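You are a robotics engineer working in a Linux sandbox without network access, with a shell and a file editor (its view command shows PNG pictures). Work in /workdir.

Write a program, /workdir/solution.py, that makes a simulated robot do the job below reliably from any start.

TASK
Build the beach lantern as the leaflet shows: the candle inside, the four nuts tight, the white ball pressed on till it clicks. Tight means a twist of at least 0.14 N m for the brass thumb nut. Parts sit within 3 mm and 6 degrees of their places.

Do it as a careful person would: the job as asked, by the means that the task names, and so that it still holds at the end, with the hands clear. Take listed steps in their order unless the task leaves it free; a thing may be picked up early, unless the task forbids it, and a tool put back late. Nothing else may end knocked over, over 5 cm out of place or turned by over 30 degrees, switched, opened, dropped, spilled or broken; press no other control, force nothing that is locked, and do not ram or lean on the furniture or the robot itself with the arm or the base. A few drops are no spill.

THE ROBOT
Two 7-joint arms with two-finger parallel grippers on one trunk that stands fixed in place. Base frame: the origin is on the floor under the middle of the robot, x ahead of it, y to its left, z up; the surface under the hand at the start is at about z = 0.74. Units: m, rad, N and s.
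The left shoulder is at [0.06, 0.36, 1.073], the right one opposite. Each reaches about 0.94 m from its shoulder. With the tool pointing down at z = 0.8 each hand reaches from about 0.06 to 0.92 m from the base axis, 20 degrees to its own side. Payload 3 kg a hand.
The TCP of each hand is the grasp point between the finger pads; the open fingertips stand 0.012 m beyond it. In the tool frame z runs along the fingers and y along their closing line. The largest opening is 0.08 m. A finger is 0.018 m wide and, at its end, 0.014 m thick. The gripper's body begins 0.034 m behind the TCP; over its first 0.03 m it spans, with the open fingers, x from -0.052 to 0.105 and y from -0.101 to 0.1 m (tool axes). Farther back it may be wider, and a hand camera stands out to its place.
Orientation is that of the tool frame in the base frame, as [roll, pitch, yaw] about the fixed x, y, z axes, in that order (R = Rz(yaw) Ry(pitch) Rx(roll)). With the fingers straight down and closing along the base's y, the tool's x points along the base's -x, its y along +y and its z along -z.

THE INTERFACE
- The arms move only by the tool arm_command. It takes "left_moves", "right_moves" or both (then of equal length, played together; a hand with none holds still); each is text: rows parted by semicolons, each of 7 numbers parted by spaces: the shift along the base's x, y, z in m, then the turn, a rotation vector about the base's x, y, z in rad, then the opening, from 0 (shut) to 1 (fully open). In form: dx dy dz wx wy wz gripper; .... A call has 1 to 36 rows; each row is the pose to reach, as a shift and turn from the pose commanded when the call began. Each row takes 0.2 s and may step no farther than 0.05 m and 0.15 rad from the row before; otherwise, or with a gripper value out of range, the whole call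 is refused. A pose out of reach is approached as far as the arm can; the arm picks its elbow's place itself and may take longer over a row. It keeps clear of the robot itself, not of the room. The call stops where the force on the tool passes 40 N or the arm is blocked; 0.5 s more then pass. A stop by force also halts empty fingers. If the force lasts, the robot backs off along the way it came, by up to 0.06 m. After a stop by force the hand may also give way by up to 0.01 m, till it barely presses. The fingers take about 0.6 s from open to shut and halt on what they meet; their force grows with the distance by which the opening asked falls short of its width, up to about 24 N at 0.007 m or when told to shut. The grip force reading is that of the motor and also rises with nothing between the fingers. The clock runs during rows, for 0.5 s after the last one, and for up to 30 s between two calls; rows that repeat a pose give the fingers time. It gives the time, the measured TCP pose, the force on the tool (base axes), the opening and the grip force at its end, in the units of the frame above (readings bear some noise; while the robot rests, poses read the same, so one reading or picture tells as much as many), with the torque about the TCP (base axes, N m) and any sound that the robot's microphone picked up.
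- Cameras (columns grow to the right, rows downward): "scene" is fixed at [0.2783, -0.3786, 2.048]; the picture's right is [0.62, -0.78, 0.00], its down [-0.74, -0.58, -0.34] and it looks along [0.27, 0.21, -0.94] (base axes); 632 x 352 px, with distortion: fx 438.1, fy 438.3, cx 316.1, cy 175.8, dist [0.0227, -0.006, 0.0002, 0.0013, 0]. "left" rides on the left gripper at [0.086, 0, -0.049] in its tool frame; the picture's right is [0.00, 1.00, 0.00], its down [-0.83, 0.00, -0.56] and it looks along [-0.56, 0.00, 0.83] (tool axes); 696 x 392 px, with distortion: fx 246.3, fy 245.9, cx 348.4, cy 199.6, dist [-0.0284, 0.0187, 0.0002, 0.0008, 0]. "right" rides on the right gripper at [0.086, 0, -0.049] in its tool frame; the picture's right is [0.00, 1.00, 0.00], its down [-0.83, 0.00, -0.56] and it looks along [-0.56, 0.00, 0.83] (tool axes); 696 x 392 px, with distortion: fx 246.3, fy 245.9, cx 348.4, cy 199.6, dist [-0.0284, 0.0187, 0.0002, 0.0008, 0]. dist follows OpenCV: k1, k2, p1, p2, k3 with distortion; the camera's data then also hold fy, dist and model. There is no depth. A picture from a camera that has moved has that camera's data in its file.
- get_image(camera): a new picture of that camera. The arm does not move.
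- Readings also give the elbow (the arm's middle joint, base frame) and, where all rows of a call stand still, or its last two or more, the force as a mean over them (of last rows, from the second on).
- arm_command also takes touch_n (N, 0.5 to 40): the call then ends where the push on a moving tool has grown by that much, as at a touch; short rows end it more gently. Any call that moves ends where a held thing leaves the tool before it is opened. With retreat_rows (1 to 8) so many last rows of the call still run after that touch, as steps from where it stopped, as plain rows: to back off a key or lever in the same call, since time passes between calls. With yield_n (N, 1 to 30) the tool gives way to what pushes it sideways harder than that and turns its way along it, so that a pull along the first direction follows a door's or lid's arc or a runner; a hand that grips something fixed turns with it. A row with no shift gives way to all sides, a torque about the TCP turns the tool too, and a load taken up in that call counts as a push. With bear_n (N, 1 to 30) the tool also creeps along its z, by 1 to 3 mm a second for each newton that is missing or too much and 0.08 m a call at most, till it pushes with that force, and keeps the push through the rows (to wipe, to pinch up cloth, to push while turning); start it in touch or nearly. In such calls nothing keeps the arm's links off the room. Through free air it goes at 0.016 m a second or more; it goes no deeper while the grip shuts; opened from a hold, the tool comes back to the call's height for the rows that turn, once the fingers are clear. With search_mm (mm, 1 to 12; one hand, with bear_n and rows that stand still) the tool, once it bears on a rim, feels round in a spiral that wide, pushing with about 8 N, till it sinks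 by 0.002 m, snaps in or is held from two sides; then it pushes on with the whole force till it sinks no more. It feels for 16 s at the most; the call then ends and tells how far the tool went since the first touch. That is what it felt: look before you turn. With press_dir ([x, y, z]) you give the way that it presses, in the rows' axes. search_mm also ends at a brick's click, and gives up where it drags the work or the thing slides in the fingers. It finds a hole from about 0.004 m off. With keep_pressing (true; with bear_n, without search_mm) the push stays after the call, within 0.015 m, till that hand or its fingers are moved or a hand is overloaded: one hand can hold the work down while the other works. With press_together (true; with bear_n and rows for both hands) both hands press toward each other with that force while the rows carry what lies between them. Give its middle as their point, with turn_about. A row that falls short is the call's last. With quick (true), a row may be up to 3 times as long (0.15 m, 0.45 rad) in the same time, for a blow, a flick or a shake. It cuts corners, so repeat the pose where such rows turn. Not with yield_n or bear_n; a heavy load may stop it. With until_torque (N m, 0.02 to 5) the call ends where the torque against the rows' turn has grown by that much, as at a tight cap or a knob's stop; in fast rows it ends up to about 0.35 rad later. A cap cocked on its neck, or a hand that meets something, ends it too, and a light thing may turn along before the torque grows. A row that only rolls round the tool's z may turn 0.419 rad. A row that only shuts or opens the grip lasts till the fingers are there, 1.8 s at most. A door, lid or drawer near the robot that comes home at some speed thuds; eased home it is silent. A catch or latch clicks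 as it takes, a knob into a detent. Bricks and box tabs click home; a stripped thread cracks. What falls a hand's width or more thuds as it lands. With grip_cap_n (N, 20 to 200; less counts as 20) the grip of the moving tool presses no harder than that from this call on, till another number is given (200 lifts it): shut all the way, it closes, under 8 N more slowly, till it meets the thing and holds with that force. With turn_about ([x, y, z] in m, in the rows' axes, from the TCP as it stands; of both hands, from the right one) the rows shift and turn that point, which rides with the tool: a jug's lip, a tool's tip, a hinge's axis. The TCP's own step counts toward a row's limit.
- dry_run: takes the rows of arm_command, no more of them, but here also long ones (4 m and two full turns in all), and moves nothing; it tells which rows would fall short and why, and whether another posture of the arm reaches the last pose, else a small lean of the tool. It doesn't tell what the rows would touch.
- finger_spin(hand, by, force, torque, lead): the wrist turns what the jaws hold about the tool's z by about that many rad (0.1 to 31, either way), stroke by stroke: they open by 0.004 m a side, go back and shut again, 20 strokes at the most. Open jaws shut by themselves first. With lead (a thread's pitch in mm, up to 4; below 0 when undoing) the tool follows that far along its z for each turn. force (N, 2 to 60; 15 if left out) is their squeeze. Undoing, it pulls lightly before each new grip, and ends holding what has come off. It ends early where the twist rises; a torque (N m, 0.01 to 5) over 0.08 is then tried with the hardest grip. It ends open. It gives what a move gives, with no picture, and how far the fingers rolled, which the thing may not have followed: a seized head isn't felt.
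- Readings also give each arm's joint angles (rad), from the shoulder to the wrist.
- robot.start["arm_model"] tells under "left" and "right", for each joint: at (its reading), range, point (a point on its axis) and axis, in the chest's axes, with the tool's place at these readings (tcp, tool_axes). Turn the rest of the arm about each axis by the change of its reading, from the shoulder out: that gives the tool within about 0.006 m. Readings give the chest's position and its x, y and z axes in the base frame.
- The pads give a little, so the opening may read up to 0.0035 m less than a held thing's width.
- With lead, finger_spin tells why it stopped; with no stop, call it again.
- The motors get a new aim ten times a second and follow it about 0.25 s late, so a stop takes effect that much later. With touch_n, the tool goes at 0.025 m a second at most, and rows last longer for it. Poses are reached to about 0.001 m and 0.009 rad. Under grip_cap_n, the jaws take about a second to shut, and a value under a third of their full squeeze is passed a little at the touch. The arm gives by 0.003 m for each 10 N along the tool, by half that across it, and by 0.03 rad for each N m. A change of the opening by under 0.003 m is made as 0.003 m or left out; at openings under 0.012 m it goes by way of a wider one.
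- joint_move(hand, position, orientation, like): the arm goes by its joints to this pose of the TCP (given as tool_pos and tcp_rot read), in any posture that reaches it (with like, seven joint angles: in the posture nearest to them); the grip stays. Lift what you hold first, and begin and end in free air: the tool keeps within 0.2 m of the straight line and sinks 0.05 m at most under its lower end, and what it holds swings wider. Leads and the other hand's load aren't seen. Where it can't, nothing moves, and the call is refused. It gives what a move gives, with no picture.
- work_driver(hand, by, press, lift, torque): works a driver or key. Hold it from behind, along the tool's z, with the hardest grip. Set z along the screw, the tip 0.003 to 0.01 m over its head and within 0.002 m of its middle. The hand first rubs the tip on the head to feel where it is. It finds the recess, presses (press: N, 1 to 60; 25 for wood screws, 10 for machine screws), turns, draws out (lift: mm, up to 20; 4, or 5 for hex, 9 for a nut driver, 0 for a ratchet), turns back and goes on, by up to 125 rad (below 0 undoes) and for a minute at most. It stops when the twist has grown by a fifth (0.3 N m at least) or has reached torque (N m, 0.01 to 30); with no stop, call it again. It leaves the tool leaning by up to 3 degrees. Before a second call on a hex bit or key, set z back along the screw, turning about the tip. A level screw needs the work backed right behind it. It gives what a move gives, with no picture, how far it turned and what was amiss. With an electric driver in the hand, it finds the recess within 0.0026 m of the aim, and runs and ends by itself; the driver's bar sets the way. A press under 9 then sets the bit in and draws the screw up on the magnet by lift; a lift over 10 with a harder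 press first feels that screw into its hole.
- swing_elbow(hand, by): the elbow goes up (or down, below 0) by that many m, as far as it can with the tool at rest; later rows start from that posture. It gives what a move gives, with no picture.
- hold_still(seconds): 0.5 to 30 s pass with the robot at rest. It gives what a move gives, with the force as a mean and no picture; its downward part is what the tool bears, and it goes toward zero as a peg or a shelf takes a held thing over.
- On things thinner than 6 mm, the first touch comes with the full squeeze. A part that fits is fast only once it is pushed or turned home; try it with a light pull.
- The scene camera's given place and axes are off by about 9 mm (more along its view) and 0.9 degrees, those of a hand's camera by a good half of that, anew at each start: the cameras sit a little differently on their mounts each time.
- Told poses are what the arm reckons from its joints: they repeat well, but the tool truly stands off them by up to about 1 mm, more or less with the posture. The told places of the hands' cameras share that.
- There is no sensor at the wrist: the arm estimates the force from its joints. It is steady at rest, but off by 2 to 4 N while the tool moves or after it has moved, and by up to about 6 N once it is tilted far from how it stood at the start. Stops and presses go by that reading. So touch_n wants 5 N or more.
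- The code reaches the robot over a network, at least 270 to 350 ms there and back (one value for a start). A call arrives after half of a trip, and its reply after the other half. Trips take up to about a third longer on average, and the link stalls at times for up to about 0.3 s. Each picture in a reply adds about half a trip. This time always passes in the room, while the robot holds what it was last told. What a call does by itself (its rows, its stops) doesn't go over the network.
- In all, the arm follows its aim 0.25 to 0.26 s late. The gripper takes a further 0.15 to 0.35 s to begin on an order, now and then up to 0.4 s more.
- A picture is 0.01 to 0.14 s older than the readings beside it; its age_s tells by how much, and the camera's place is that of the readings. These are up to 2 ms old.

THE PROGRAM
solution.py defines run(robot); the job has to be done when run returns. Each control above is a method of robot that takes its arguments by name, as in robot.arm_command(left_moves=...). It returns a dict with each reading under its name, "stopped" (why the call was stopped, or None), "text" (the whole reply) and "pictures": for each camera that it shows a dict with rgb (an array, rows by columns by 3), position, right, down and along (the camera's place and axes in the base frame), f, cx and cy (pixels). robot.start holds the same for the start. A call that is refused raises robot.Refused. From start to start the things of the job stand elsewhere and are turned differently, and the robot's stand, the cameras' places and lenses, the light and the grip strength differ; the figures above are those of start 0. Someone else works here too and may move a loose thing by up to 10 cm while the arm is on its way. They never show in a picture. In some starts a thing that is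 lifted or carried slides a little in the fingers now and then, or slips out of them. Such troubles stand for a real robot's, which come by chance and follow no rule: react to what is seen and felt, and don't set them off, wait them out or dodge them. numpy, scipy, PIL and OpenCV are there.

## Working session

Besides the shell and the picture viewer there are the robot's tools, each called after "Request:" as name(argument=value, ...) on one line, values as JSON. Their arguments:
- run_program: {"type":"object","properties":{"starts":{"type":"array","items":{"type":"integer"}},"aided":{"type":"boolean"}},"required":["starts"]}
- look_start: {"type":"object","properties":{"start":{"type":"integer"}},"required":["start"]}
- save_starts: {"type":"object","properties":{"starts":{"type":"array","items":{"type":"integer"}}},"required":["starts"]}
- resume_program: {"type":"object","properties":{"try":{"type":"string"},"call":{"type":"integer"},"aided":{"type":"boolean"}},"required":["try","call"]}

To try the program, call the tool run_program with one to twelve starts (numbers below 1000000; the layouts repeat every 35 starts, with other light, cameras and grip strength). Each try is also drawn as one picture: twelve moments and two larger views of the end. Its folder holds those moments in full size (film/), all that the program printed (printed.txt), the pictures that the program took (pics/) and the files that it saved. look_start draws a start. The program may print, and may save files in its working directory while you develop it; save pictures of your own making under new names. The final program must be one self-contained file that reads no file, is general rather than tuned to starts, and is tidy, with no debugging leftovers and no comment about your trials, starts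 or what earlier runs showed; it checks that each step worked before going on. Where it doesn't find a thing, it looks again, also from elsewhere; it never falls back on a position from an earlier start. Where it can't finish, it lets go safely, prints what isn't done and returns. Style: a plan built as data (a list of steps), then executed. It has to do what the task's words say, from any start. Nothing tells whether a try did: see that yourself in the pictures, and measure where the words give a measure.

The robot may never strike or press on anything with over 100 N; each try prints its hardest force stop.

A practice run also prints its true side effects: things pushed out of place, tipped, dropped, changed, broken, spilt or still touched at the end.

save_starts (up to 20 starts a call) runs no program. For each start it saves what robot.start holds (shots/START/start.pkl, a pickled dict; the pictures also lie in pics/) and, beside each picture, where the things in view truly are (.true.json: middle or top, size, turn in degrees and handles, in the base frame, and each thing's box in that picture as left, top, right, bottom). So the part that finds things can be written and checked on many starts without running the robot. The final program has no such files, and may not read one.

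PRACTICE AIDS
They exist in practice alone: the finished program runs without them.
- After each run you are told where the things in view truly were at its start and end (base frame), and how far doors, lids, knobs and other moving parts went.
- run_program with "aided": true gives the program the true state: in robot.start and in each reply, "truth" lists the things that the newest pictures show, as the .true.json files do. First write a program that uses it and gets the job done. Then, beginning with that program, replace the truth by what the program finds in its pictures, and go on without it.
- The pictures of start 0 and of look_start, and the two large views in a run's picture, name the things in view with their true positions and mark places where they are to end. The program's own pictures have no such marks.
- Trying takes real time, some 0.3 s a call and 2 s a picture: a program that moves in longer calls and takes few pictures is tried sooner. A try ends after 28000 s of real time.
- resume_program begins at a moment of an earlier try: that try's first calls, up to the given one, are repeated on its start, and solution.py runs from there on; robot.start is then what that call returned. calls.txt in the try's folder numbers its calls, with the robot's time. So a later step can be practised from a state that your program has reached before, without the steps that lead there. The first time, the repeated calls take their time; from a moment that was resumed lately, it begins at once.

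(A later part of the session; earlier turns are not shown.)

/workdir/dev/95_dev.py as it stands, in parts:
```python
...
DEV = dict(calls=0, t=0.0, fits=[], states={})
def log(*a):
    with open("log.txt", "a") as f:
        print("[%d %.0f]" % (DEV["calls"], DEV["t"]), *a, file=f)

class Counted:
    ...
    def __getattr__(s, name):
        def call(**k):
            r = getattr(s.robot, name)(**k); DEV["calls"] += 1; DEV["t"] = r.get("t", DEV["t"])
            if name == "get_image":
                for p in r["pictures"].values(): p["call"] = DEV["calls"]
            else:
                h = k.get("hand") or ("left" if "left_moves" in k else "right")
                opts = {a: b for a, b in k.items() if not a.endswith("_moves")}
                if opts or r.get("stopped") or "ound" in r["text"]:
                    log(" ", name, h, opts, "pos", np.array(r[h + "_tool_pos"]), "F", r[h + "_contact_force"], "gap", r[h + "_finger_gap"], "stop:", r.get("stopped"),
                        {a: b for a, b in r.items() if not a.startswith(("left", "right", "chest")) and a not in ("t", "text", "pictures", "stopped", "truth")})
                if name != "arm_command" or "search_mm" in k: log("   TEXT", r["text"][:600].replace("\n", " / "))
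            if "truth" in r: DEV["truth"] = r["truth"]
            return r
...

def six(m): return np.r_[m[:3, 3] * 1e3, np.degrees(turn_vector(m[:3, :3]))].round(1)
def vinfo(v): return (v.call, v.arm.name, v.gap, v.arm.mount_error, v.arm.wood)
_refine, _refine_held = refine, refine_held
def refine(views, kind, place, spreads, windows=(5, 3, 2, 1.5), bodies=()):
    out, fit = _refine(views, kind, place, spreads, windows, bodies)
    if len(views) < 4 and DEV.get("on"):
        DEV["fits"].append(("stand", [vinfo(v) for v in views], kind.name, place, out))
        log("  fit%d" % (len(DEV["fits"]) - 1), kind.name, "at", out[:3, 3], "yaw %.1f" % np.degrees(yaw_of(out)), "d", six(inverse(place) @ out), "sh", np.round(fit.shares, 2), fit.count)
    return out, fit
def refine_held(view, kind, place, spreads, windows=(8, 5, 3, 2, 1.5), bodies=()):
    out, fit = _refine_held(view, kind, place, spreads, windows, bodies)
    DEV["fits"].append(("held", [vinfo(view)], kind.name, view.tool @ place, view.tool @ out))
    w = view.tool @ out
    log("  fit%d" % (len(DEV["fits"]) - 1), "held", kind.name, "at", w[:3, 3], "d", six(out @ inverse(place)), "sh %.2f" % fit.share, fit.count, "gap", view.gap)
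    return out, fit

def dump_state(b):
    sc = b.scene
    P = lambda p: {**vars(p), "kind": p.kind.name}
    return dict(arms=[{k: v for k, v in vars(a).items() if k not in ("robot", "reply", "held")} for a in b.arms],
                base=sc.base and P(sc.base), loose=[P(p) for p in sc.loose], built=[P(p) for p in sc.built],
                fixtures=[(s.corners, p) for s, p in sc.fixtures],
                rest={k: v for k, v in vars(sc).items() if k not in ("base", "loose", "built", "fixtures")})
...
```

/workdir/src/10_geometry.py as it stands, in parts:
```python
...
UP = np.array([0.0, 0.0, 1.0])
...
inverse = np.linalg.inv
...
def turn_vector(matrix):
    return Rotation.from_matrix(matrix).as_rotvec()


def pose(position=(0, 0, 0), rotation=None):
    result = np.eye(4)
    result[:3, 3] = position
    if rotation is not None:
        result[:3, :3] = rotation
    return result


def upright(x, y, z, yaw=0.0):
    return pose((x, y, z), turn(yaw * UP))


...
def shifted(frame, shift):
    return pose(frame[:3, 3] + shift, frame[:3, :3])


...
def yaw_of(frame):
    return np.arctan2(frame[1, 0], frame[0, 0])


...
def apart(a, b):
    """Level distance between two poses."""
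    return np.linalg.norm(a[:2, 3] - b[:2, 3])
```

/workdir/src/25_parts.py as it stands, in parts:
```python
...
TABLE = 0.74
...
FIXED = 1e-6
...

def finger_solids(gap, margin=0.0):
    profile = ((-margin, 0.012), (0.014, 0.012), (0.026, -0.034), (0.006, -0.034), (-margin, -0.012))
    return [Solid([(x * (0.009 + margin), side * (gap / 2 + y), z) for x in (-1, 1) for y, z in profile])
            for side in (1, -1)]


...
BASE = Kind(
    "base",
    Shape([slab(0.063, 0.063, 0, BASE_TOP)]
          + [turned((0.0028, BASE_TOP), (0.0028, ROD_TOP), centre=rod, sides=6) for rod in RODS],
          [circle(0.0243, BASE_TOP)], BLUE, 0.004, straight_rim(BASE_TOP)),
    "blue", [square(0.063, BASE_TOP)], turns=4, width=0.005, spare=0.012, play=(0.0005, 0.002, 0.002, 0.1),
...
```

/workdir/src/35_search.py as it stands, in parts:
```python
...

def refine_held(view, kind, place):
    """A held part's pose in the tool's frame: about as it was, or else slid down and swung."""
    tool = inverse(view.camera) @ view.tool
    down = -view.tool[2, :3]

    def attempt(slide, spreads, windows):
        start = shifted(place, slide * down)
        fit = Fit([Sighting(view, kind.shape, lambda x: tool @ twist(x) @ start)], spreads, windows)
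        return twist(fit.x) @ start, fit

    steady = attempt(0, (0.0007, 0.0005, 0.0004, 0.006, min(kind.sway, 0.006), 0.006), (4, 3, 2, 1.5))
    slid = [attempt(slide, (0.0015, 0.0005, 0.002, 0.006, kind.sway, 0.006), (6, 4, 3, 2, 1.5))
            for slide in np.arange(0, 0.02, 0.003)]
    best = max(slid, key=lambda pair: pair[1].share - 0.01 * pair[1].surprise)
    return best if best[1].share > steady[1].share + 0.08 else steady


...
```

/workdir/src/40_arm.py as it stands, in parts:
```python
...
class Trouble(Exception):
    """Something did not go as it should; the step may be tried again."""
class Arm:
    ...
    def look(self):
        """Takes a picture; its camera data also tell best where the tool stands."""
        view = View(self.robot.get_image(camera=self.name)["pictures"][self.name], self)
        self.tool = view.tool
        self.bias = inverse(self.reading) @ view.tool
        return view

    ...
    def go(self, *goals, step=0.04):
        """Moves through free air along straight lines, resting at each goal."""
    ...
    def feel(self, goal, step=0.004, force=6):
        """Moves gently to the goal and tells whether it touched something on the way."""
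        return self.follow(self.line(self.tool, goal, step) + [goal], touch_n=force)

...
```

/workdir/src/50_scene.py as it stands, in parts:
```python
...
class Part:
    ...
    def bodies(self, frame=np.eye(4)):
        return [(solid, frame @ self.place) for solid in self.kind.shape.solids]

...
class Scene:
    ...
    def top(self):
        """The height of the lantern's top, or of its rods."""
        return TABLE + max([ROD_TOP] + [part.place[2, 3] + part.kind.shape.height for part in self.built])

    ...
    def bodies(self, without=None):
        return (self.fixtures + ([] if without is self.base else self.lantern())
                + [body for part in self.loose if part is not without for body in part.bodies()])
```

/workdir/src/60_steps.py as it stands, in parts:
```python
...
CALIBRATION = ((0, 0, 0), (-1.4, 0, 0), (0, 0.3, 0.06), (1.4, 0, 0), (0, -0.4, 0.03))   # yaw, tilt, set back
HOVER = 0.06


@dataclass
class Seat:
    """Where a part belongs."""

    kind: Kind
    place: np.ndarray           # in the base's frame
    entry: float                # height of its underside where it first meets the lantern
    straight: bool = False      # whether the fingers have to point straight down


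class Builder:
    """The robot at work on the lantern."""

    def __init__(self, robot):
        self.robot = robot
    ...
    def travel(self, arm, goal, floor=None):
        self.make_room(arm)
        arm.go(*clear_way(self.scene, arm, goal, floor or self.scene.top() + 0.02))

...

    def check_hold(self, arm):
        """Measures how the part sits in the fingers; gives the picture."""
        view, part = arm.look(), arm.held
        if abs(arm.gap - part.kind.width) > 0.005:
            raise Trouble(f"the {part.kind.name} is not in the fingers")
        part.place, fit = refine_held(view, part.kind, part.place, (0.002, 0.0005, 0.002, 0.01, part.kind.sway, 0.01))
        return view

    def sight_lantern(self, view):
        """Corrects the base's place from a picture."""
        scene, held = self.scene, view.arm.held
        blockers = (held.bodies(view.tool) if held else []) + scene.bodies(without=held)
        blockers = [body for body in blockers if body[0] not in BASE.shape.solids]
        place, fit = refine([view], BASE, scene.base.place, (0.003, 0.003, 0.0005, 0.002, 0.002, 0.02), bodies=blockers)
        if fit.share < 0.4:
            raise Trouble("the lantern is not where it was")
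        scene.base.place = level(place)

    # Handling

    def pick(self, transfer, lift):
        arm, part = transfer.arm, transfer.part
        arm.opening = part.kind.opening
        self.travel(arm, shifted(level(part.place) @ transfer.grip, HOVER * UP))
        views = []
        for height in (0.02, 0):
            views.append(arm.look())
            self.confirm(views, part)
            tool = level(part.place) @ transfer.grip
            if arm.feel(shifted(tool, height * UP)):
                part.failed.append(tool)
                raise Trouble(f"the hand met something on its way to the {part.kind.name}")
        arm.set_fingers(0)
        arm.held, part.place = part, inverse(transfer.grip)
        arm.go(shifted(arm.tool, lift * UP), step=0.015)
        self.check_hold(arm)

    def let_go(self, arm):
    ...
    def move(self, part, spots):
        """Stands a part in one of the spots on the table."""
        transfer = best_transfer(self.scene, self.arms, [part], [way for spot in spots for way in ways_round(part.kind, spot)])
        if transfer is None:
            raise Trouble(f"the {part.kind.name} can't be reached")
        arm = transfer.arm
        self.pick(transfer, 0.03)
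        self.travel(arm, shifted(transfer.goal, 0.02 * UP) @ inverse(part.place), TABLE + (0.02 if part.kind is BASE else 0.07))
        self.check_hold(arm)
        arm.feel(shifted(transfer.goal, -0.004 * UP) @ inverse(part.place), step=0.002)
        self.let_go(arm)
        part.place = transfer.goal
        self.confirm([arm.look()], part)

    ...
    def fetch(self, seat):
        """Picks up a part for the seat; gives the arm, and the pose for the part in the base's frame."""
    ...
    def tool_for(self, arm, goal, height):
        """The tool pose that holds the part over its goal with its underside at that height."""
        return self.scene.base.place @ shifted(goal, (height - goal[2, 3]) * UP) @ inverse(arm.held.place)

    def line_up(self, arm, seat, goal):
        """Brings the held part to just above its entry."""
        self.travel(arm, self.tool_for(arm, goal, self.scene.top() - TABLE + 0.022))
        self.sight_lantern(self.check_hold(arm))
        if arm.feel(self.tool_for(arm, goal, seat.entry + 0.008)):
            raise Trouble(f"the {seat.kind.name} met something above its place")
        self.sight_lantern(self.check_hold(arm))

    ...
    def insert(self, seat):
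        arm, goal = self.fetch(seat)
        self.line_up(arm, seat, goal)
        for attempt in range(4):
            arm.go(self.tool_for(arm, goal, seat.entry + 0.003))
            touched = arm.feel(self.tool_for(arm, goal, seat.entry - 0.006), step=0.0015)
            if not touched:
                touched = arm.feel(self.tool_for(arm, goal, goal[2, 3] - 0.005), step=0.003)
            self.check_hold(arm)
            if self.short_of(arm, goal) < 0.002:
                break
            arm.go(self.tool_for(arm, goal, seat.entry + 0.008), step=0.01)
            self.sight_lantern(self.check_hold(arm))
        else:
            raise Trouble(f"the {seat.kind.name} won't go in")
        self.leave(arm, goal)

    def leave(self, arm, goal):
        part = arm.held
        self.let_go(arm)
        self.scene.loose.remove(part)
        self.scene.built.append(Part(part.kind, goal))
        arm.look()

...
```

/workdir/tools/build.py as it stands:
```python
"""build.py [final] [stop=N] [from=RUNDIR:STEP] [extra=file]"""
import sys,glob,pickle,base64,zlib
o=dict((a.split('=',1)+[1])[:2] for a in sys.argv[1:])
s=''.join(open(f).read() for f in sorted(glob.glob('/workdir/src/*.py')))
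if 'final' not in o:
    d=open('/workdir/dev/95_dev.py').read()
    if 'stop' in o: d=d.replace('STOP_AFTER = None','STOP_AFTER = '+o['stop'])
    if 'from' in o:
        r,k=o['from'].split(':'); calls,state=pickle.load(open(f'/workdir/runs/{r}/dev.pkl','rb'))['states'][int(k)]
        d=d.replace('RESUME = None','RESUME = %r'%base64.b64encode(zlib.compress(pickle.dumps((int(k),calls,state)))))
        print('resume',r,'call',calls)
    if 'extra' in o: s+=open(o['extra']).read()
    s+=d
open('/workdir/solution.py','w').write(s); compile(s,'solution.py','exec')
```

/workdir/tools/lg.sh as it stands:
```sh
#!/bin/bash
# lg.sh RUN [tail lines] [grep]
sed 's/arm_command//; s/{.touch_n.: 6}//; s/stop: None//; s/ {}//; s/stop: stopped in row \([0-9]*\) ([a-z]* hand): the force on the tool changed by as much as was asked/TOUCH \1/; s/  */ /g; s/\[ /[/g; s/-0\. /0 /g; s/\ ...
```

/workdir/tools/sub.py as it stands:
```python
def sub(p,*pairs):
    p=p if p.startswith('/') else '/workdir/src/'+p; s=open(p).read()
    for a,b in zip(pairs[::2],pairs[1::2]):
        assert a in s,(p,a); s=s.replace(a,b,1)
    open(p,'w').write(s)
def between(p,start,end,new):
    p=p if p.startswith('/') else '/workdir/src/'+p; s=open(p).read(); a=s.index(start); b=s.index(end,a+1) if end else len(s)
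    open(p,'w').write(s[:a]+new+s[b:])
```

View /workdir/view/a.png

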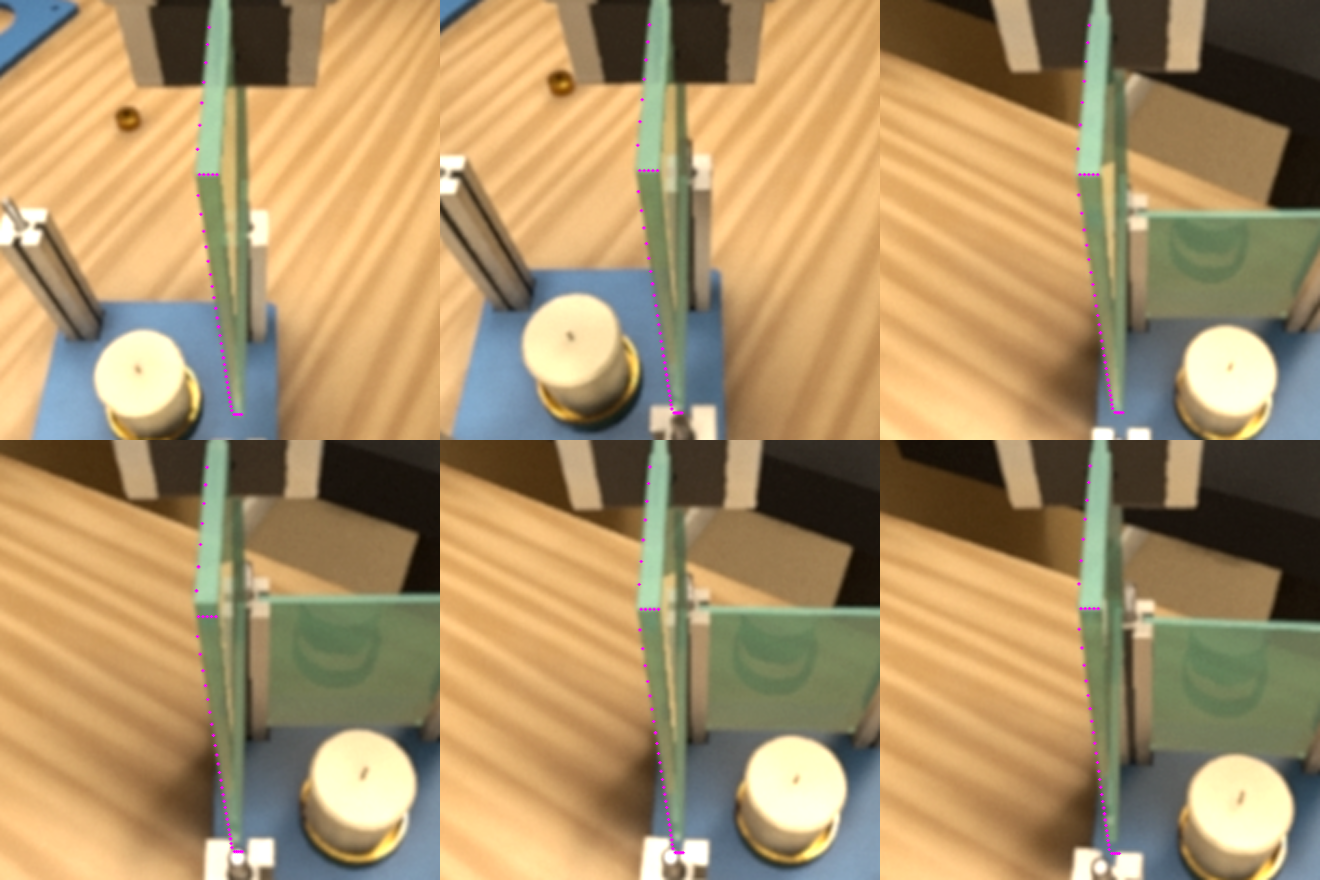

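```bash
cd /workdir; python3 - <<'E'
exec(open('/workdir/tools/sub.py').read())
sub('25_parts.py',"""def finger_solids(gap, margin=0.0):
    profile = ((-margin, 0.012), (0.014, 0.012), (0.026, -0.034), (0.006, -0.034), (-margin, -0.012))""",
"""def finger_solids(gap, margin=0.0):
    profile = ((0, 0.012), (0.014, 0.012), (0.026, -0.034), (0.006, -0.034), (0, -0.012))""")
sub('60_steps.py','HOVER = 0.06\n','HOVER = 0.06\nNUDGES = ((0, 0), (0, 0), (0.001, 0), (-0.001, 0), (0, 0.0008), (0, -0.0008))            # along the tool\'s x and y\n')
between('60_steps.py','    def check_hold(','    # Handling','''    def check_hold(self, arm):
        """Measures how the part sits in the fingers; gives the picture."""
        view, part = arm.look(), arm.held
        if abs(arm.gap - part.kind.width) > 0.005:
            raise Trouble(f"the {part.kind.name} is not in the fingers")
        part.place, fit = refine_held(view, part.kind, part.place)
        return view

    def sight_lantern(self, view):
        """Corrects the base's place from a picture."""
        scene, held = self.scene, view.arm.held
        blockers = (held.bodies(view.tool) if held else []) + scene.bodies(without=held)
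        blockers = [body for body in blockers if body[0] not in BASE.shape.solids]
        place, fit = refine([view], BASE, scene.base.place, (0.003, 0.003, FIXED, FIXED, FIXED, 0.02), bodies=blockers)
        if fit.share < 0.4:
            raise Trouble("the lantern is not where it was")
        scene.base.place = upright(*place[:2, 3], TABLE, yaw_of(place))

''')
sub('60_steps.py',"""        arm.go(shifted(arm.tool, lift * UP), step=0.015)
        self.check_hold(arm)
""","""        arm.go(shifted(arm.tool, lift * UP), step=0.015)
        self.check_hold(arm)
""","""        self.check_hold(arm)
        arm.feel(shifted(transfer.goal, -0.004""","""        arm.feel(shifted(transfer.goal, -0.004""")
between('60_steps.py','    def line_up(','    def leave(','''    def line_up(self, arm, seat, goal, nudge=(0, 0)):
        """Brings the held part to just above its entry; gives the tool pose that would seat it."""
        self.travel(arm, self.tool_for(arm, goal, self.scene.top() - TABLE + 0.03))
        self.sight_lantern(self.check_hold(arm))
        if arm.feel(self.tool_for(arm, goal, seat.entry + 0.028)):
            raise Trouble(f"the {seat.kind.name} met something above its place")
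        self.sight_lantern(self.check_hold(arm))
        seated = self.tool_for(arm, goal, goal[2, 3]) @ pose((*nudge, 0))
        arm.feel(shifted(seated, (seat.depth + 0.005) * UP))
        return seated

    def insert(self, seat):
        arm, goal = self.fetch(seat)
        for nudge in NUDGES:
            seated = self.line_up(arm, seat, goal, nudge)
            if not arm.feel(shifted(seated, (seat.depth - 0.006) * UP), step=0.0015):
                arm.feel(shifted(seated, -0.006 * UP), step=0.003)
            if arm.tool[2, 3] - seated[2, 3] < 0.0018:
                return self.leave(arm, goal)
            arm.go(shifted(arm.tool, (seated[2, 3] + seat.depth + 0.02 - arm.tool[2, 3]) * UP), step=0.008)
        raise Trouble(f"the {seat.kind.name} won't go in")

''')
sub('60_steps.py',"""straight down

""","""straight down

    @property
    def depth(self):
        return self.entry - self.place[2, 3]

""","""        self.line_up(arm, seat, goal)
        arm.feel(self.tool_for(arm, goal, seat.entry - 0.006), step=0.0015)
        self.check_hold(arm)
""","""        seated = self.line_up(arm, seat, goal)
        arm.feel(seated, step=0.0015)
        arm.look()
""","""        self.line_up(arm, seat, goal)
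        arm.feel(self.tool_for(arm, goal, goal[2, 3] - 0.015), step=0.0015, force=30)
        self.check_hold(arm)
""","""        seated = self.line_up(arm, seat, goal)
        arm.feel(shifted(seated, -0.006 * UP), step=0.0015)
        arm.look()
        arm.feel(shifted(seated, -0.015 * UP), step=0.0015, force=28)
        arm.look()
""")
D='/workdir/dev/95_dev.py'
between(D,'def refine_held(','def dump_state','''def refine_held(view, kind, place):
    out, fit = _refine_held(view, kind, place)
    DEV["fits"].append(("held", [vinfo(view)], kind.name, view.tool @ place, view.tool @ out))
    log("f%d" % (len(DEV["fits"]) - 1), "held", kind.name, "d", six(out @ inverse(place)), "sh %.2f" % fit.share, fit.count, "gap", view.gap)
    return out, fit
_line_up = Builder.line_up
def _lu(self, *a):
    s = _line_up(self, *a); DEV["seated"] = s; log("seated", mm(s[:3, 3]), a[3:]); return s
Builder.line_up = _lu

''')
sub(D,'''log("  fit%d" % (len(DEV["fits"]) - 1), kind.name, "at", out[:3, 3], "yaw %.1f" % np.degrees(yaw_of(out)), "d", six(inverse(place) @ out), "sh", np.round(fit.shares, 2), fit.count)''',
'''log("f%d" % (len(DEV["fits"]) - 1), kind.name, mm(out[:3, 3]), "y%.1f" % np.degrees(yaw_of(out)), "d%.1f" % (1e3 * apart(place, out)), "sh %.2f" % fit.shares[-1], fit.count)''',
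'def six(m): return np.r_[m[:3, 3] * 1e3, np.degrees(turn_vector(m[:3, :3]))].round(1)',
'def mm(v, k=1e3): return ",".join("%g" % (round(x * k, 1) + 0.0) for x in v)\ndef six(m): return mm(m[:3, 3]) + " " + mm(np.degrees(turn_vector(m[:3, :3])), 1)')
between(D,'                if opts or r.get("stopped")','            if "truth" in r','''                extra = {a: b for a, b in r.items() if not a.startswith(("left", "right", "chest", "stopped")) and a not in ("t", "text", "pictures", "truth")}
                if set(opts) - {"touch_n"} or r.get("stopped") or extra:
                    why = r.get("stopped") or ""
                    log(h[0].upper(), "" if name == "arm_command" else name, opts if opts != {"touch_n": 6} else "", mm(r[h + "_tool_pos"]), "F", mm(r[h + "_contact_force"], 1),
                        "gap", r[h + "_finger_gap"], "TOUCH" if "as much as was asked" in why else why, extra or "")
''')
E
python3 tools/build.py
```

```text
(no output)
```

Request:
run_program(starts=[30,4,16,3])

```text
start 30: the program ran to its end; ended at 166 s after 74 calls; force stops 0; side effects: none; picture: runs/010_start30/film.png
truly, at the start (base frame, m): lantern base middle [0.703, -0.058, 0.809], turned 73.0 degrees; grooved post middle [0.663, 0.088, 0.802], turned -90.0 degrees; sea-glass pane middle [0.771, 0.079, 0.795], turned 4.0 degrees; grooved post middle [0.663, 0.138, 0.802], turned -90.0 degrees; sea-glass pane middle [0.767, 0.129, 0.795], turned 4.0 degrees; grooved post middle [0.663, 0.188, 0.802], turned -90.0 degrees; sea-glass pane middle [0.764, 0.178, 0.795], turned 4.0 degrees; grooved post middle [0.663, 0.238, 0.802], turned -90.0 degrees; sea-glass pane middle [0.761, 0.228, 0.795], turned 4.0 degrees; brass candle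 cup middle [0.676, -0.187, 0.749], turned 60.0 degrees; cream votive candle middle [0.545, -0.125, 0.769], turned -21.0 degrees; top frame middle [0.788, -0.238, 0.745], turned -90.0 degrees; copper hood middle [0.792, -0.445, 0.768], turned 161.0 degrees; brass thumb nut middle [0.774, 0.32, 0.746], turned -132.0 degrees; brass thumb nut middle [0.837, -0.354, 0.746], turned -124.0 degrees; brass thumb nut middle [0.546, 0.039, 0.746], turned 70.0 degrees
truly, at the end (base frame, m): lantern base middle [0.44, -0.021, 0.809], turned 118.0 degrees; grooved post middle [0.663, 0.088, 0.802], turned -90.0 degrees; sea-glass pane middle [0.771, 0.079, 0.795], turned 4.0 degrees; grooved post middle [0.663, 0.138, 0.802], turned -90.0 degrees; sea-glass pane middle [0.767, 0.129, 0.795], turned 4.0 degrees; grooved post middle [0.663, 0.188, 0.802], turned -90.0 degrees; sea-glass pane middle [0.764, 0.178, 0.795], turned 4.0 degrees; grooved post middle [0.663, 0.238, 0.802], turned -90.0 degrees; sea-glass pane middle [0.761, 0.228, 0.795], turned 4.0 degrees; brass candle cup middle [0.44, -0.021, 0.765], turned 88.0 degrees; cream votive candle middle [0.606, -0.14, 0.769], turned -20.0 degrees; top frame middle [0.788, -0.238, 0.745], turned -90.0 degrees; copper hood middle [0.792, -0.445, 0.768], turned 161.0 degrees; brass thumb nut middle [0.774, 0.32, 0.746], turned -132.0 degrees; brass thumb nut middle [0.837, -0.354, 0.746], turned -124.0 degrees; brass thumb nut middle [0.546, 0.039, 0.746], turned 70.0 degrees
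TROUBLE the candle is not where it was

start 4: the program ran to its end; ended at 661 s after 323 calls; force stops 0; side effects: lantern frame is still touched; picture: runs/010_start4/film.png
truly, at the start (base frame, m): lantern base middle [0.698, -0.035, 0.809], turned -96.0 degrees; grooved post middle [0.576, 0.085, 0.802], turned -116.0 degrees; sea-glass pane middle [0.789, 0.136, 0.795], turned -10.0 degrees; grooved post middle [0.598, 0.13, 0.802], turned -116.0 degrees; sea-glass pane middle [0.798, 0.185, 0.795], turned -10.0 degrees; grooved post middle [0.62, 0.174, 0.802], turned -116.0 degrees; sea-glass pane middle [0.807, 0.234, 0.795], turned -10.0 degrees; grooved post middle [0.642, 0.219, 0.802], turned -116.0 degrees; sea-glass pane middle [0.816, 0.283, 0.795], turned -10.0 degrees; brass candle cup middle [0.657, -0.415, 0.749], turned -174.0 degrees; cream votive candle middle [0.569, -0.072, 0.769], turned -168.0 degrees; top frame middle [0.8, -0.258, 0.745], turned -89.0 degrees; copper hood middle [0.935, -0.382, 0.768], turned 146.0 degrees; brass thumb nut middle [0.654, -0.209, 0.746], turned -91.0 degrees; brass thumb nut middle [0.64, -0.27, 0.746], turned 129.0 degrees; brass thumb nut middle [0.507, -0.264, 0.746], turned 54.0 degrees
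truly, at the end (base frame, m): lantern base middle [0.439, 0.03, 0.809], turned -66.0 degrees; grooved post middle [0.463, 0.092, 0.808], turned -158.0 degrees; sea-glass pane middle [0.419, 0.073, 0.809], turned 23.0 degrees; grooved post middle [0.376, 0.054, 0.808], turned -66.0 degrees; sea-glass pane middle [0.458, -0.013, 0.809], turned -155.0 degrees; grooved post middle [0.415, -0.032, 0.808], turned 21.0 degrees; sea-glass pane middle [0.397, 0.011, 0.809], turned -66.0 degrees; grooved post middle [0.501, 0.006, 0.808], turned 116.0 degrees; sea-glass pane middle [0.482, 0.048, 0.809], turned -67.0 degrees; brass candle cup middle [0.44, 0.03, 0.765], turned -121.0 degrees; cream votive candle middle [0.441, 0.028, 0.788], turned -159.0 degrees; top frame middle [0.436, 0.028, 0.912], turned -67.0 degrees; copper hood middle [0.935, -0.382, 0.768], turned 146.0 degrees; brass thumb nut middle [0.654, -0.209, 0.746], turned -91.0 degrees; brass thumb nut middle [0.64, -0.27, 0.746], turned 129.0 degrees; white ball middle [0.568, -0.166, 0.75], turned 150.0 degrees
TROUBLE the lantern is not where it was

start 16: the program ran to its end; ended at 586 s after 268 calls; force stops 0; side effects: lantern nut is still touched; picture: runs/010_start16/film.png
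truly, at the start (base frame, m): lantern base middle [0.708, -0.023, 0.809], turned -89.0 degrees; grooved post middle [0.701, 0.09, 0.802], turned -96.0 degrees; sea-glass pane middle [0.82, 0.13, 0.795], turned -14.0 degrees; grooved post middle [0.707, 0.14, 0.802], turned -96.0 degrees; sea-glass pane middle [0.832, 0.179, 0.795], turned -14.0 degrees; grooved post middle [0.712, 0.189, 0.802], turned -96.0 degrees; sea-glass pane middle [0.844, 0.227, 0.795], turned -14.0 degrees; grooved post middle [0.718, 0.239, 0.802], turned -96.0 degrees; sea-glass pane middle [0.856, 0.276, 0.795], turned -14.0 degrees; brass candle cup middle [0.66, -0.331, 0.749], turned -32.0 degrees; cream votive candle middle [0.628, -0.209, 0.769], turned 65.0 degrees; top frame middle [0.838, -0.237, 0.745], turned -90.0 degrees; copper hood middle [0.879, -0.358, 0.768], turned -86.0 degrees; brass thumb nut middle [0.747, -0.154, 0.746], turned 19.0 degrees; brass thumb nut middle [0.577, 0.099, 0.746], turned 79.0 degrees; brass thumb nut middle [0.819, -0.045, 0.746], turned -163.0 degrees
truly, at the end (base frame, m): lantern base middle [0.521, -0.02, 0.809], turned -45.0 degrees; grooved post middle [0.454, -0.02, 0.808], turned -43.0 degrees; sea-glass pane middle [0.488, -0.053, 0.809], turned -45.0 degrees; grooved post middle [0.521, -0.087, 0.808], turned 45.0 degrees; sea-glass pane middle [0.488, 0.012, 0.809], turned -135.0 degrees; grooved post middle [0.587, -0.02, 0.808], turned 137.0 degrees; sea-glass pane middle [0.554, -0.053, 0.809], turned -135.0 degrees; grooved post middle [0.521, 0.046, 0.808], turned -135.0 degrees; sea-glass pane middle [0.554, 0.012, 0.809], turned -45.0 degrees; brass candle cup middle [0.522, -0.02, 0.765], turned -1.0 degrees;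 cream votive candle middle [0.523, -0.021, 0.788], turned 95.0 degrees; top frame middle [0.521, -0.02, 0.865], turned -45.0 degrees; copper hood middle [0.879, -0.358, 0.768], turned -86.0 degrees; brass thumb nut middle [0.521, 0.046, 0.912], turned 50.0 degrees; brass thumb nut middle [0.577, 0.099, 0.746], turned 79.0 degrees; brass thumb nut middle [0.819, -0.045, 0.746], turned -163.0 degrees
TROUBLE the lantern is not where it was

start 3: the program ran to its end; ended at 455 s after 210 calls; force stops 0; side effects: none; picture: runs/010_start3/film.png
truly, at the start (base frame, m): lantern base middle [0.553, -0.027, 0.809], turned 176.0 degrees; grooved post middle [0.671, 0.098, 0.802], turned -89.0 degrees; sea-glass pane middle [0.816, 0.094, 0.795], turned 15.0 degrees; grooved post middle [0.671, 0.148, 0.802], turned -89.0 degrees; sea-glass pane middle [0.803, 0.142, 0.795], turned 15.0 degrees; grooved post middle [0.67, 0.198, 0.802], turned -89.0 degrees; sea-glass pane middle [0.79, 0.19, 0.795], turned 15.0 degrees; grooved post middle [0.669, 0.248, 0.802], turned -89.0 degrees; sea-glass pane middle [0.776, 0.238, 0.795], turned 15.0 degrees; brass candle cup middle [0.736, -0.349, 0.749], turned 68.0 degrees; cream votive candle middle [0.639, -0.364, 0.769], turned -85.0 degrees; top frame middle [0.791, -0.232, 0.745], turned -84.0 degrees; copper hood middle [0.646, -0.164, 0.768], turned 31.0 degrees; brass thumb nut middle [0.704, 0.012, 0.746], turned 104.0 degrees; brass thumb nut middle [0.682, -0.046, 0.746], turned 77.0 degrees; brass thumb nut middle [0.745, -0.047, 0.746], turned -149.0 degrees
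truly, at the end (base frame, m): lantern base middle [0.521, -0.021, 0.809], turned -139.0 degrees; grooved post middle [0.455, -0.016, 0.808], turned -48.0 degrees; sea-glass pane middle [0.816, 0.086, 0.803], turned 17.0 degrees; grooved post middle [0.517, -0.088, 0.808], turned 42.0 degrees; sea-glass pane middle [0.804, 0.142, 0.795], turned 16.0 degrees; grooved post middle [0.525, 0.045, 0.808], turned -139.0 degrees; sea-glass pane middle [0.552, -0.057, 0.809], turned 41.0 degrees; grooved post middle [0.588, -0.025, 0.808], turned 132.0 degrees; sea-glass pane middle [0.485, -0.052, 0.809], turned -50.0 degrees; brass candle cup middle [0.521, -0.021, 0.765], turned 71.0 degrees; cream votive candle middle [0.52, -0.022, 0.788], turned -43.0 degrees; top frame middle [0.791, -0.232, 0.745], turned -84.0 degrees; copper hood middle [0.646, -0.164, 0.768], turned 31.0 degrees; brass thumb nut middle [0.704, 0.012, 0.746], turned 104.0 degrees; brass thumb nut middle [0.682, -0.046, 0.746], turned 77.0 degrees; brass thumb nut middle [0.745, -0.047, 0.746], turned -149.0 degrees
TROUBLE the left hand was stopped on its way
```

```bash
cd /workdir; tools/lg.sh 010_start16 26; echo; tools/lg.sh 010_start4 45 'STEP|TOUCH|seated|RAIS|base'; echo; tools/lg.sh 010_start3 6; echo; tools/lg.sh 010_start30 5
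```

```text
[225 498] f68 pane 857.1,273.7,746.2 y164.2 d0.2 sh 1.00 104
[229 504] f69 held pane d 0,0.2,0.1 0.1,0,-0.1 sh 1.00 40 gap 0.0025
[231 509] f70 held pane d -0.1,0.1,0 -0.1,0,-0.1 sh 0.95 39 gap 0.0025
[231 509] f71 base 520.7,-20.9,740 y45.0 d1.1 sh 0.90 56
[233 512] f72 held pane d 0,0,0 0,0,0 sh 0.95 39 gap 0.0025
[233 512] f73 base 520.9,-20.7,740 y45.2 d0.3 sh 0.89 56
[234 515] seated 538.2,28,854 ((0, 0),)
[236 525] L 538.6,27.2,853.8 F -1.4,0.9,1.4 gap 0.0025 TOUCH 
[239 528] STEP 12 lay the top frame on
[242 538] f74 top frame 838.2,-237.5,739.8 y-0.0 d0.5 sh 0.75 127
[244 542] f75 top frame 837.6,-237.5,740.1 y-0.2 d0.6 sh 0.69 234
[248 548] f76 held top frame d 0.2,0.9,0.1 0.1,-0.2,-0.4 sh 0.64 87 gap 0.0335
[250 553] f77 held top frame d 0.9,-0.1,0 0,0.1,-0.1 sh 0.84 113 gap 0.0335
[250 553] f78 base 520.9,-20.6,740 y45.3 d0.1 sh 1.00 6
[252 555] f79 held top frame d 0,0,0 0,0,0 sh 0.84 113 gap 0.0335
[252 555] f80 base 520.9,-20.7,740 y45.4 d0.1 sh 1.00 7
[253 558] seated 488.4,-52,874 ((0, 0),)
[255 562] R 488.5,-51.4,874.3 F 0.2,-1,2.1 gap 0.0335 TOUCH 
[258 566] STEP 13 screw nut 1 tight
[260 571] f81 nut 747.1,-155.3,742 y-0.0 d1.0 sh 0.72 26
[262 574] f82 nut 747,-154.4,740.9 y-0.0 d0.9 sh 0.71 52
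[266 580] f83 held nut d -0.2,0.2,-0.2 0,0,0 sh 0.81 21 gap 0.018
[268 585] f84 held nut d 0,0.1,-0.1 0,0,0 sh 0.77 20 gap 0.018
[268 585] f85 base 520.9,-20.7,740 y45.4 d0.0 sh 0.00 0
[268 585] RAISED Trouble('the lantern is not where it was')
[268 585] END

[198 403] seated 463.6,89.8,853 ((0, 0.0008),)
[200 408] L 464.2,90.7,962.4 F -0.2,0.9,1.1 gap 0.0181 TOUCH 
[203 412] f67 base 439.8,28.2,740 y113.8 d0.3 sh 0.92 89
[205 413] f69 base 439.8,28.2,740 y113.7 d0.0 sh 0.89 85
[206 416] seated 463.3,91.3,853 ((0, -0.0008),)
[209 429] L 464.5,91.5,852.1 F -0.2,0.9,0.9 gap 0.0181 TOUCH 
[212 432] STEP 8 slide pane 1 into its grooves
[222 453] f74 base 439.2,29.6,740 y113.1 d1.5 sh 0.70 57
[224 456] f76 base 439.2,29.6,740 y114.0 d0.1 sh 0.74 59
[225 459] seated 395.8,10.5,853.9 ((0, 0),)
[227 469] L 397,10.4,852.8 F 0.1,2.5,0.9 gap 0.0027 TOUCH 
[230 472] STEP 9 slide pane 2 into its grooves
[240 493] f81 base 439.5,28.9,740 y114.7 d0.8 sh 0.87 52
[242 496] f83 base 439.9,28.7,740 y115.0 d0.5 sh 0.77 48
[243 499] seated 459.1,-13.8,854.2 ((0, 0),)
[245 509] L 459.6,-13.8,853.4 F 0.2,0.9,-0.2 gap 0.0025 TOUCH 
[248 512] STEP 10 slide pane 3 into its grooves
[258 534] f88 base 439,29.3,740 y113.9 d1.1 sh 0.93 42
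[260 536] f90 base 438.8,29.5,740 y113.1 d0.3 sh 0.98 43
[261 539] seated 481.7,47.7,854.3 ((0, 0),)
[263 550] L 482.4,47.8,853.8 F 0,0.8,1.4 gap 0.0025 TOUCH 
[266 553] STEP 11 slide pane 4 into its grooves
[276 571] f95 base 437.5,27.3,740 y113.4 d2.5 sh 0.96 26
[278 574] f97 base 436.9,27.3,740 y113.1 d0.7 sh 0.94 34
[279 576] seated 419.6,70.6,854.3 ((0, 0),)
[280 579] L 421.1,70.8,953.2 F 1,0.9,1.5 gap 0.0027 TOUCH 
[283 582] f99 base 437.4,27.6,740 y113.4 d0.7 sh 0.81 29
[285 585] f101 base 436.7,27.6,740 y113.4 d0.7 sh 0.81 29
[286 588] seated 419.3,70.9,854.3 ((0, 0),)
[287 590] L 420.4,71.3,952.9 F 0.8,1.7,0.1 gap 0.0027 TOUCH 
[290 594] f103 base 437.2,27.6,740 y113.5 d0.5 sh 0.64 25
[292 597] f105 base 437.3,27.5,740 y113.4 d0.1 sh 0.89 32
[293 599] seated 418.8,70.4,854.3 ((0.001, 0),)
[294 602] L 420.6,70.8,953.1 F 0.6,1.2,0.2 gap 0.0027 TOUCH 
[297 605] f107 base 437.6,27.7,740 y113.6 d0.4 sh 0.59 22
[299 608] f109 base 436.6,27.3,740 y113.3 d1.1 sh 0.89 24
[300 611] seated 420.1,71.1,854.4 ((-0.001, 0),)
[301 614] L 421.2,71.1,952.2 F 0.7,1.1,0.4 gap 0.0027 TOUCH 
[304 617] f111 base 437.9,28.2,740 y112.7 d1.5 sh 0.68 27
[306 620] f113 base 437.1,27.8,740 y113.2 d0.9 sh 0.82 27
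[307 622] seated 419.5,71.9,854.4 ((0, 0.0008),)
[309 633] L 420.5,72.1,852.8 F 1.1,0.6,0.9 gap 0.0027 TOUCH 
[312 636] STEP 12 lay the top frame on
[323 660] f118 base 439.9,29,740 y113.6 d3.0 sh 0.00 0
[323 660] RAISED Trouble('the lantern is not where it was')

[203 439] STEP 10 slide pane 3 into its grooves
[205 446] f60 pane 818,91.1,746.3 y14.7 d2.0 sh 0.69 36
[207 449] f61 pane 818.1,90.5,746.4 y14.5 d0.6 sh 0.73 73
[210 455] L 796.2,84.7,879.5 F -0.5,1.1,-0.1 gap 0.0 stopped in row 4 (left hand): the held thing left the tool; the commanded pose is now the measured one 
[210 455] RAISED Trouble('the left hand was stopped on its way')
[210 455] END

[69 157] R 441.4,-20.4,773.1 F -2.3,-0.5,1.5 gap 0.0451 TOUCH 
[72 160] STEP 3 stand the candle in the cup
[74 166] f11 candle 540.8,-122.9,740.6 y0.0 d4.9 sh 0.07 5
[74 166] RAISED Trouble('the candle is not where it was')
[74 166] END
```

```bash
cd /workdir; tools/lg.sh 010_start4 400 | awk '/STEP 4/,/STEP 8/' | grep -E 'STEP|TOUCH|seated|base' | cut -c1-70 | awk 'NR%1==0' | head -50; tools/lg.sh 010_start3 400 | grep -E ' pane [0-9]'; python3 tools/show.py 010_start4 c196 c276 c323 010_start3 c207
```

```text
[90 197] STEP 4 slide post 1 over its rod
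[100 216] f22 base 440.9,29.4,740 y113.9 d0.7 sh 0.95 91
[102 218] f24 base 441,29.7,740 y114.1 d0.3 sh 0.96 92
[103 220] seated 378.2,53.6,852.6 ((0, 0),)
[105 224] R 377.2,54.1,962.8 F -1.1,-1.7,-0.8 gap 0.0181 TOUCH 
[108 228] f26 base 440.5,29.8,740 y114.1 d0.5 sh 0.99 95
[110 230] f28 base 441.2,29.5,740 y113.9 d0.7 sh 0.92 87
[111 233] seated 378.4,53.9,852.4 ((0, 0),)
[114 246] R 377.3,54.2,853 F -0.2,0.4,0.1 gap 0.0181 TOUCH 
[117 249] STEP 5 slide post 2 over its rod
[128 276] f33 base 437.6,29.9,740 y114.3 d3.6 sh 0.91 96
[130 278] f35 base 437.5,29.8,740 y114.1 d0.2 sh 0.94 97
[131 281] seated 414.2,-32.5,853.1 ((0, 0),)
[134 294] L 414.9,-32.7,852.3 F 1.2,0.7,0.4 gap 0.0181 TOUCH 
[137 297] STEP 6 slide post 3 over its rod
[147 317] f40 base 438.9,28.9,740 y114.1 d1.7 sh 0.98 107
[149 319] f42 base 438.9,28.9,740 y113.9 d0.0 sh 0.93 99
[150 322] seated 501.3,5.6,851.9 ((0, 0),)
[153 334] L 502,5.9,851.7 F 0.6,-0.2,1.2 gap 0.0181 TOUCH 
[156 337] STEP 7 slide post 4 over its rod
[166 354] f47 base 439.2,28.4,740 y113.9 d0.6 sh 0.92 90
[168 356] f49 base 439.3,28.4,740 y113.9 d0.2 sh 0.93 89
[169 359] seated 463.3,90.9,852.6 ((0, 0),)
[170 361] L 464.1,91.3,972.8 F -0.2,0.3,0.1 gap 0.0181 TOUCH 
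[173 365] f51 base 439.6,27.8,740 y113.8 d0.7 sh 0.90 88
[175 367] f53 base 439.4,28.3,740 y113.8 d0.6 sh 0.90 89
[176 370] seated 463.4,90.7,852.5 ((0, 0),)
[177 372] L 464.5,90.8,973 F -0.4,1.4,0.5 gap 0.0181 TOUCH 
[180 375] f55 base 439.7,28.5,740 y113.9 d0.3 sh 0.92 90
[182 377] f57 base 439.3,28,740 y113.9 d0.6 sh 0.88 84
[183 380] seated 463.7,90.7,853.1 ((0.001, 0),)
[184 382] L 464.1,91,972.7 F 0.2,0,-1.2 gap 0.0181 TOUCH 
[187 386] f59 base 439.1,28.1,740 y113.8 d0.2 sh 0.89 86
[189 388] f61 base 439.3,27.6,740 y113.9 d0.5 sh 0.83 80
[190 391] seated 462,89.5,853.1 ((-0.001, 0),)
[192 395] L 462.4,90,962.1 F 1.2,0.7,-0.1 gap 0.0181 TOUCH 
[195 399] f63 base 439.2,28.2,740 y113.7 d0.6 sh 0.90 88
[197 400] f65 base 439.5,28.2,740 y113.8 d0.3 sh 0.92 89
[198 403] seated 463.6,89.8,853 ((0, 0.0008),)
[200 408] L 464.2,90.7,962.4 F -0.2,0.9,1.1 gap 0.0181 TOUCH 
[203 412] f67 base 439.8,28.2,740 y113.8 d0.3 sh 0.92 89
[205 413] f69 base 439.8,28.2,740 y113.7 d0.0 sh 0.89 85
[206 416] seated 463.3,91.3,853 ((0, -0.0008),)
[209 429] L 464.5,91.5,852.1 F -0.2,0.9,0.9 gap 0.0181 TOUCH 
[212 432] STEP 8 slide pane 1 into its grooves
[167 362] STEP 8 slide pane 1 into its grooves
[169 366] f46 pane 777.8,232.2,747.1 y15.5 d4.9 sh 0.51 38
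[171 370] f47 pane 776.5,237,746.9 y15.2 d5.0 sh 0.92 112
[185 400] STEP 9 slide pane 2 into its grooves
[187 406] f53 pane 791.1,187.7,746.1 y17.5 d3.6 sh 0.73 38
[189 409] f54 pane 791.3,187.3,746 y17.7 d0.5 sh 0.85 83
[203 439] STEP 10 slide pane 3 into its grooves
[205 446] f60 pane 818,91.1,746.3 y14.7 d2.0 sh 0.69 36
[207 449] f61 pane 818.1,90.5,746.4 y14.5 d0.6 sh 0.73 73Traceback (most recent call last):
  File "/workdir/tools/show.py", line 20, in <module>
    if a[0]=='c': ims.append(rot(cv2.imread(picfile(run,int(a[1:])))))
                                            ~~~~~~~^^^^^^^^^^^^^^^^
  File "/workdir/tools/show.py", line 11, in picfile
    return files[calls.index(call)-len(calls)]
                 ~~~~~~~~~~~^^^^^^
ValueError: 196 is not in list
```

```bash
cd /workdir; python3 tools/show.py 010_start4 c197 c276 c323 010_start3 c207 && echo ok
```

```text
ok
```

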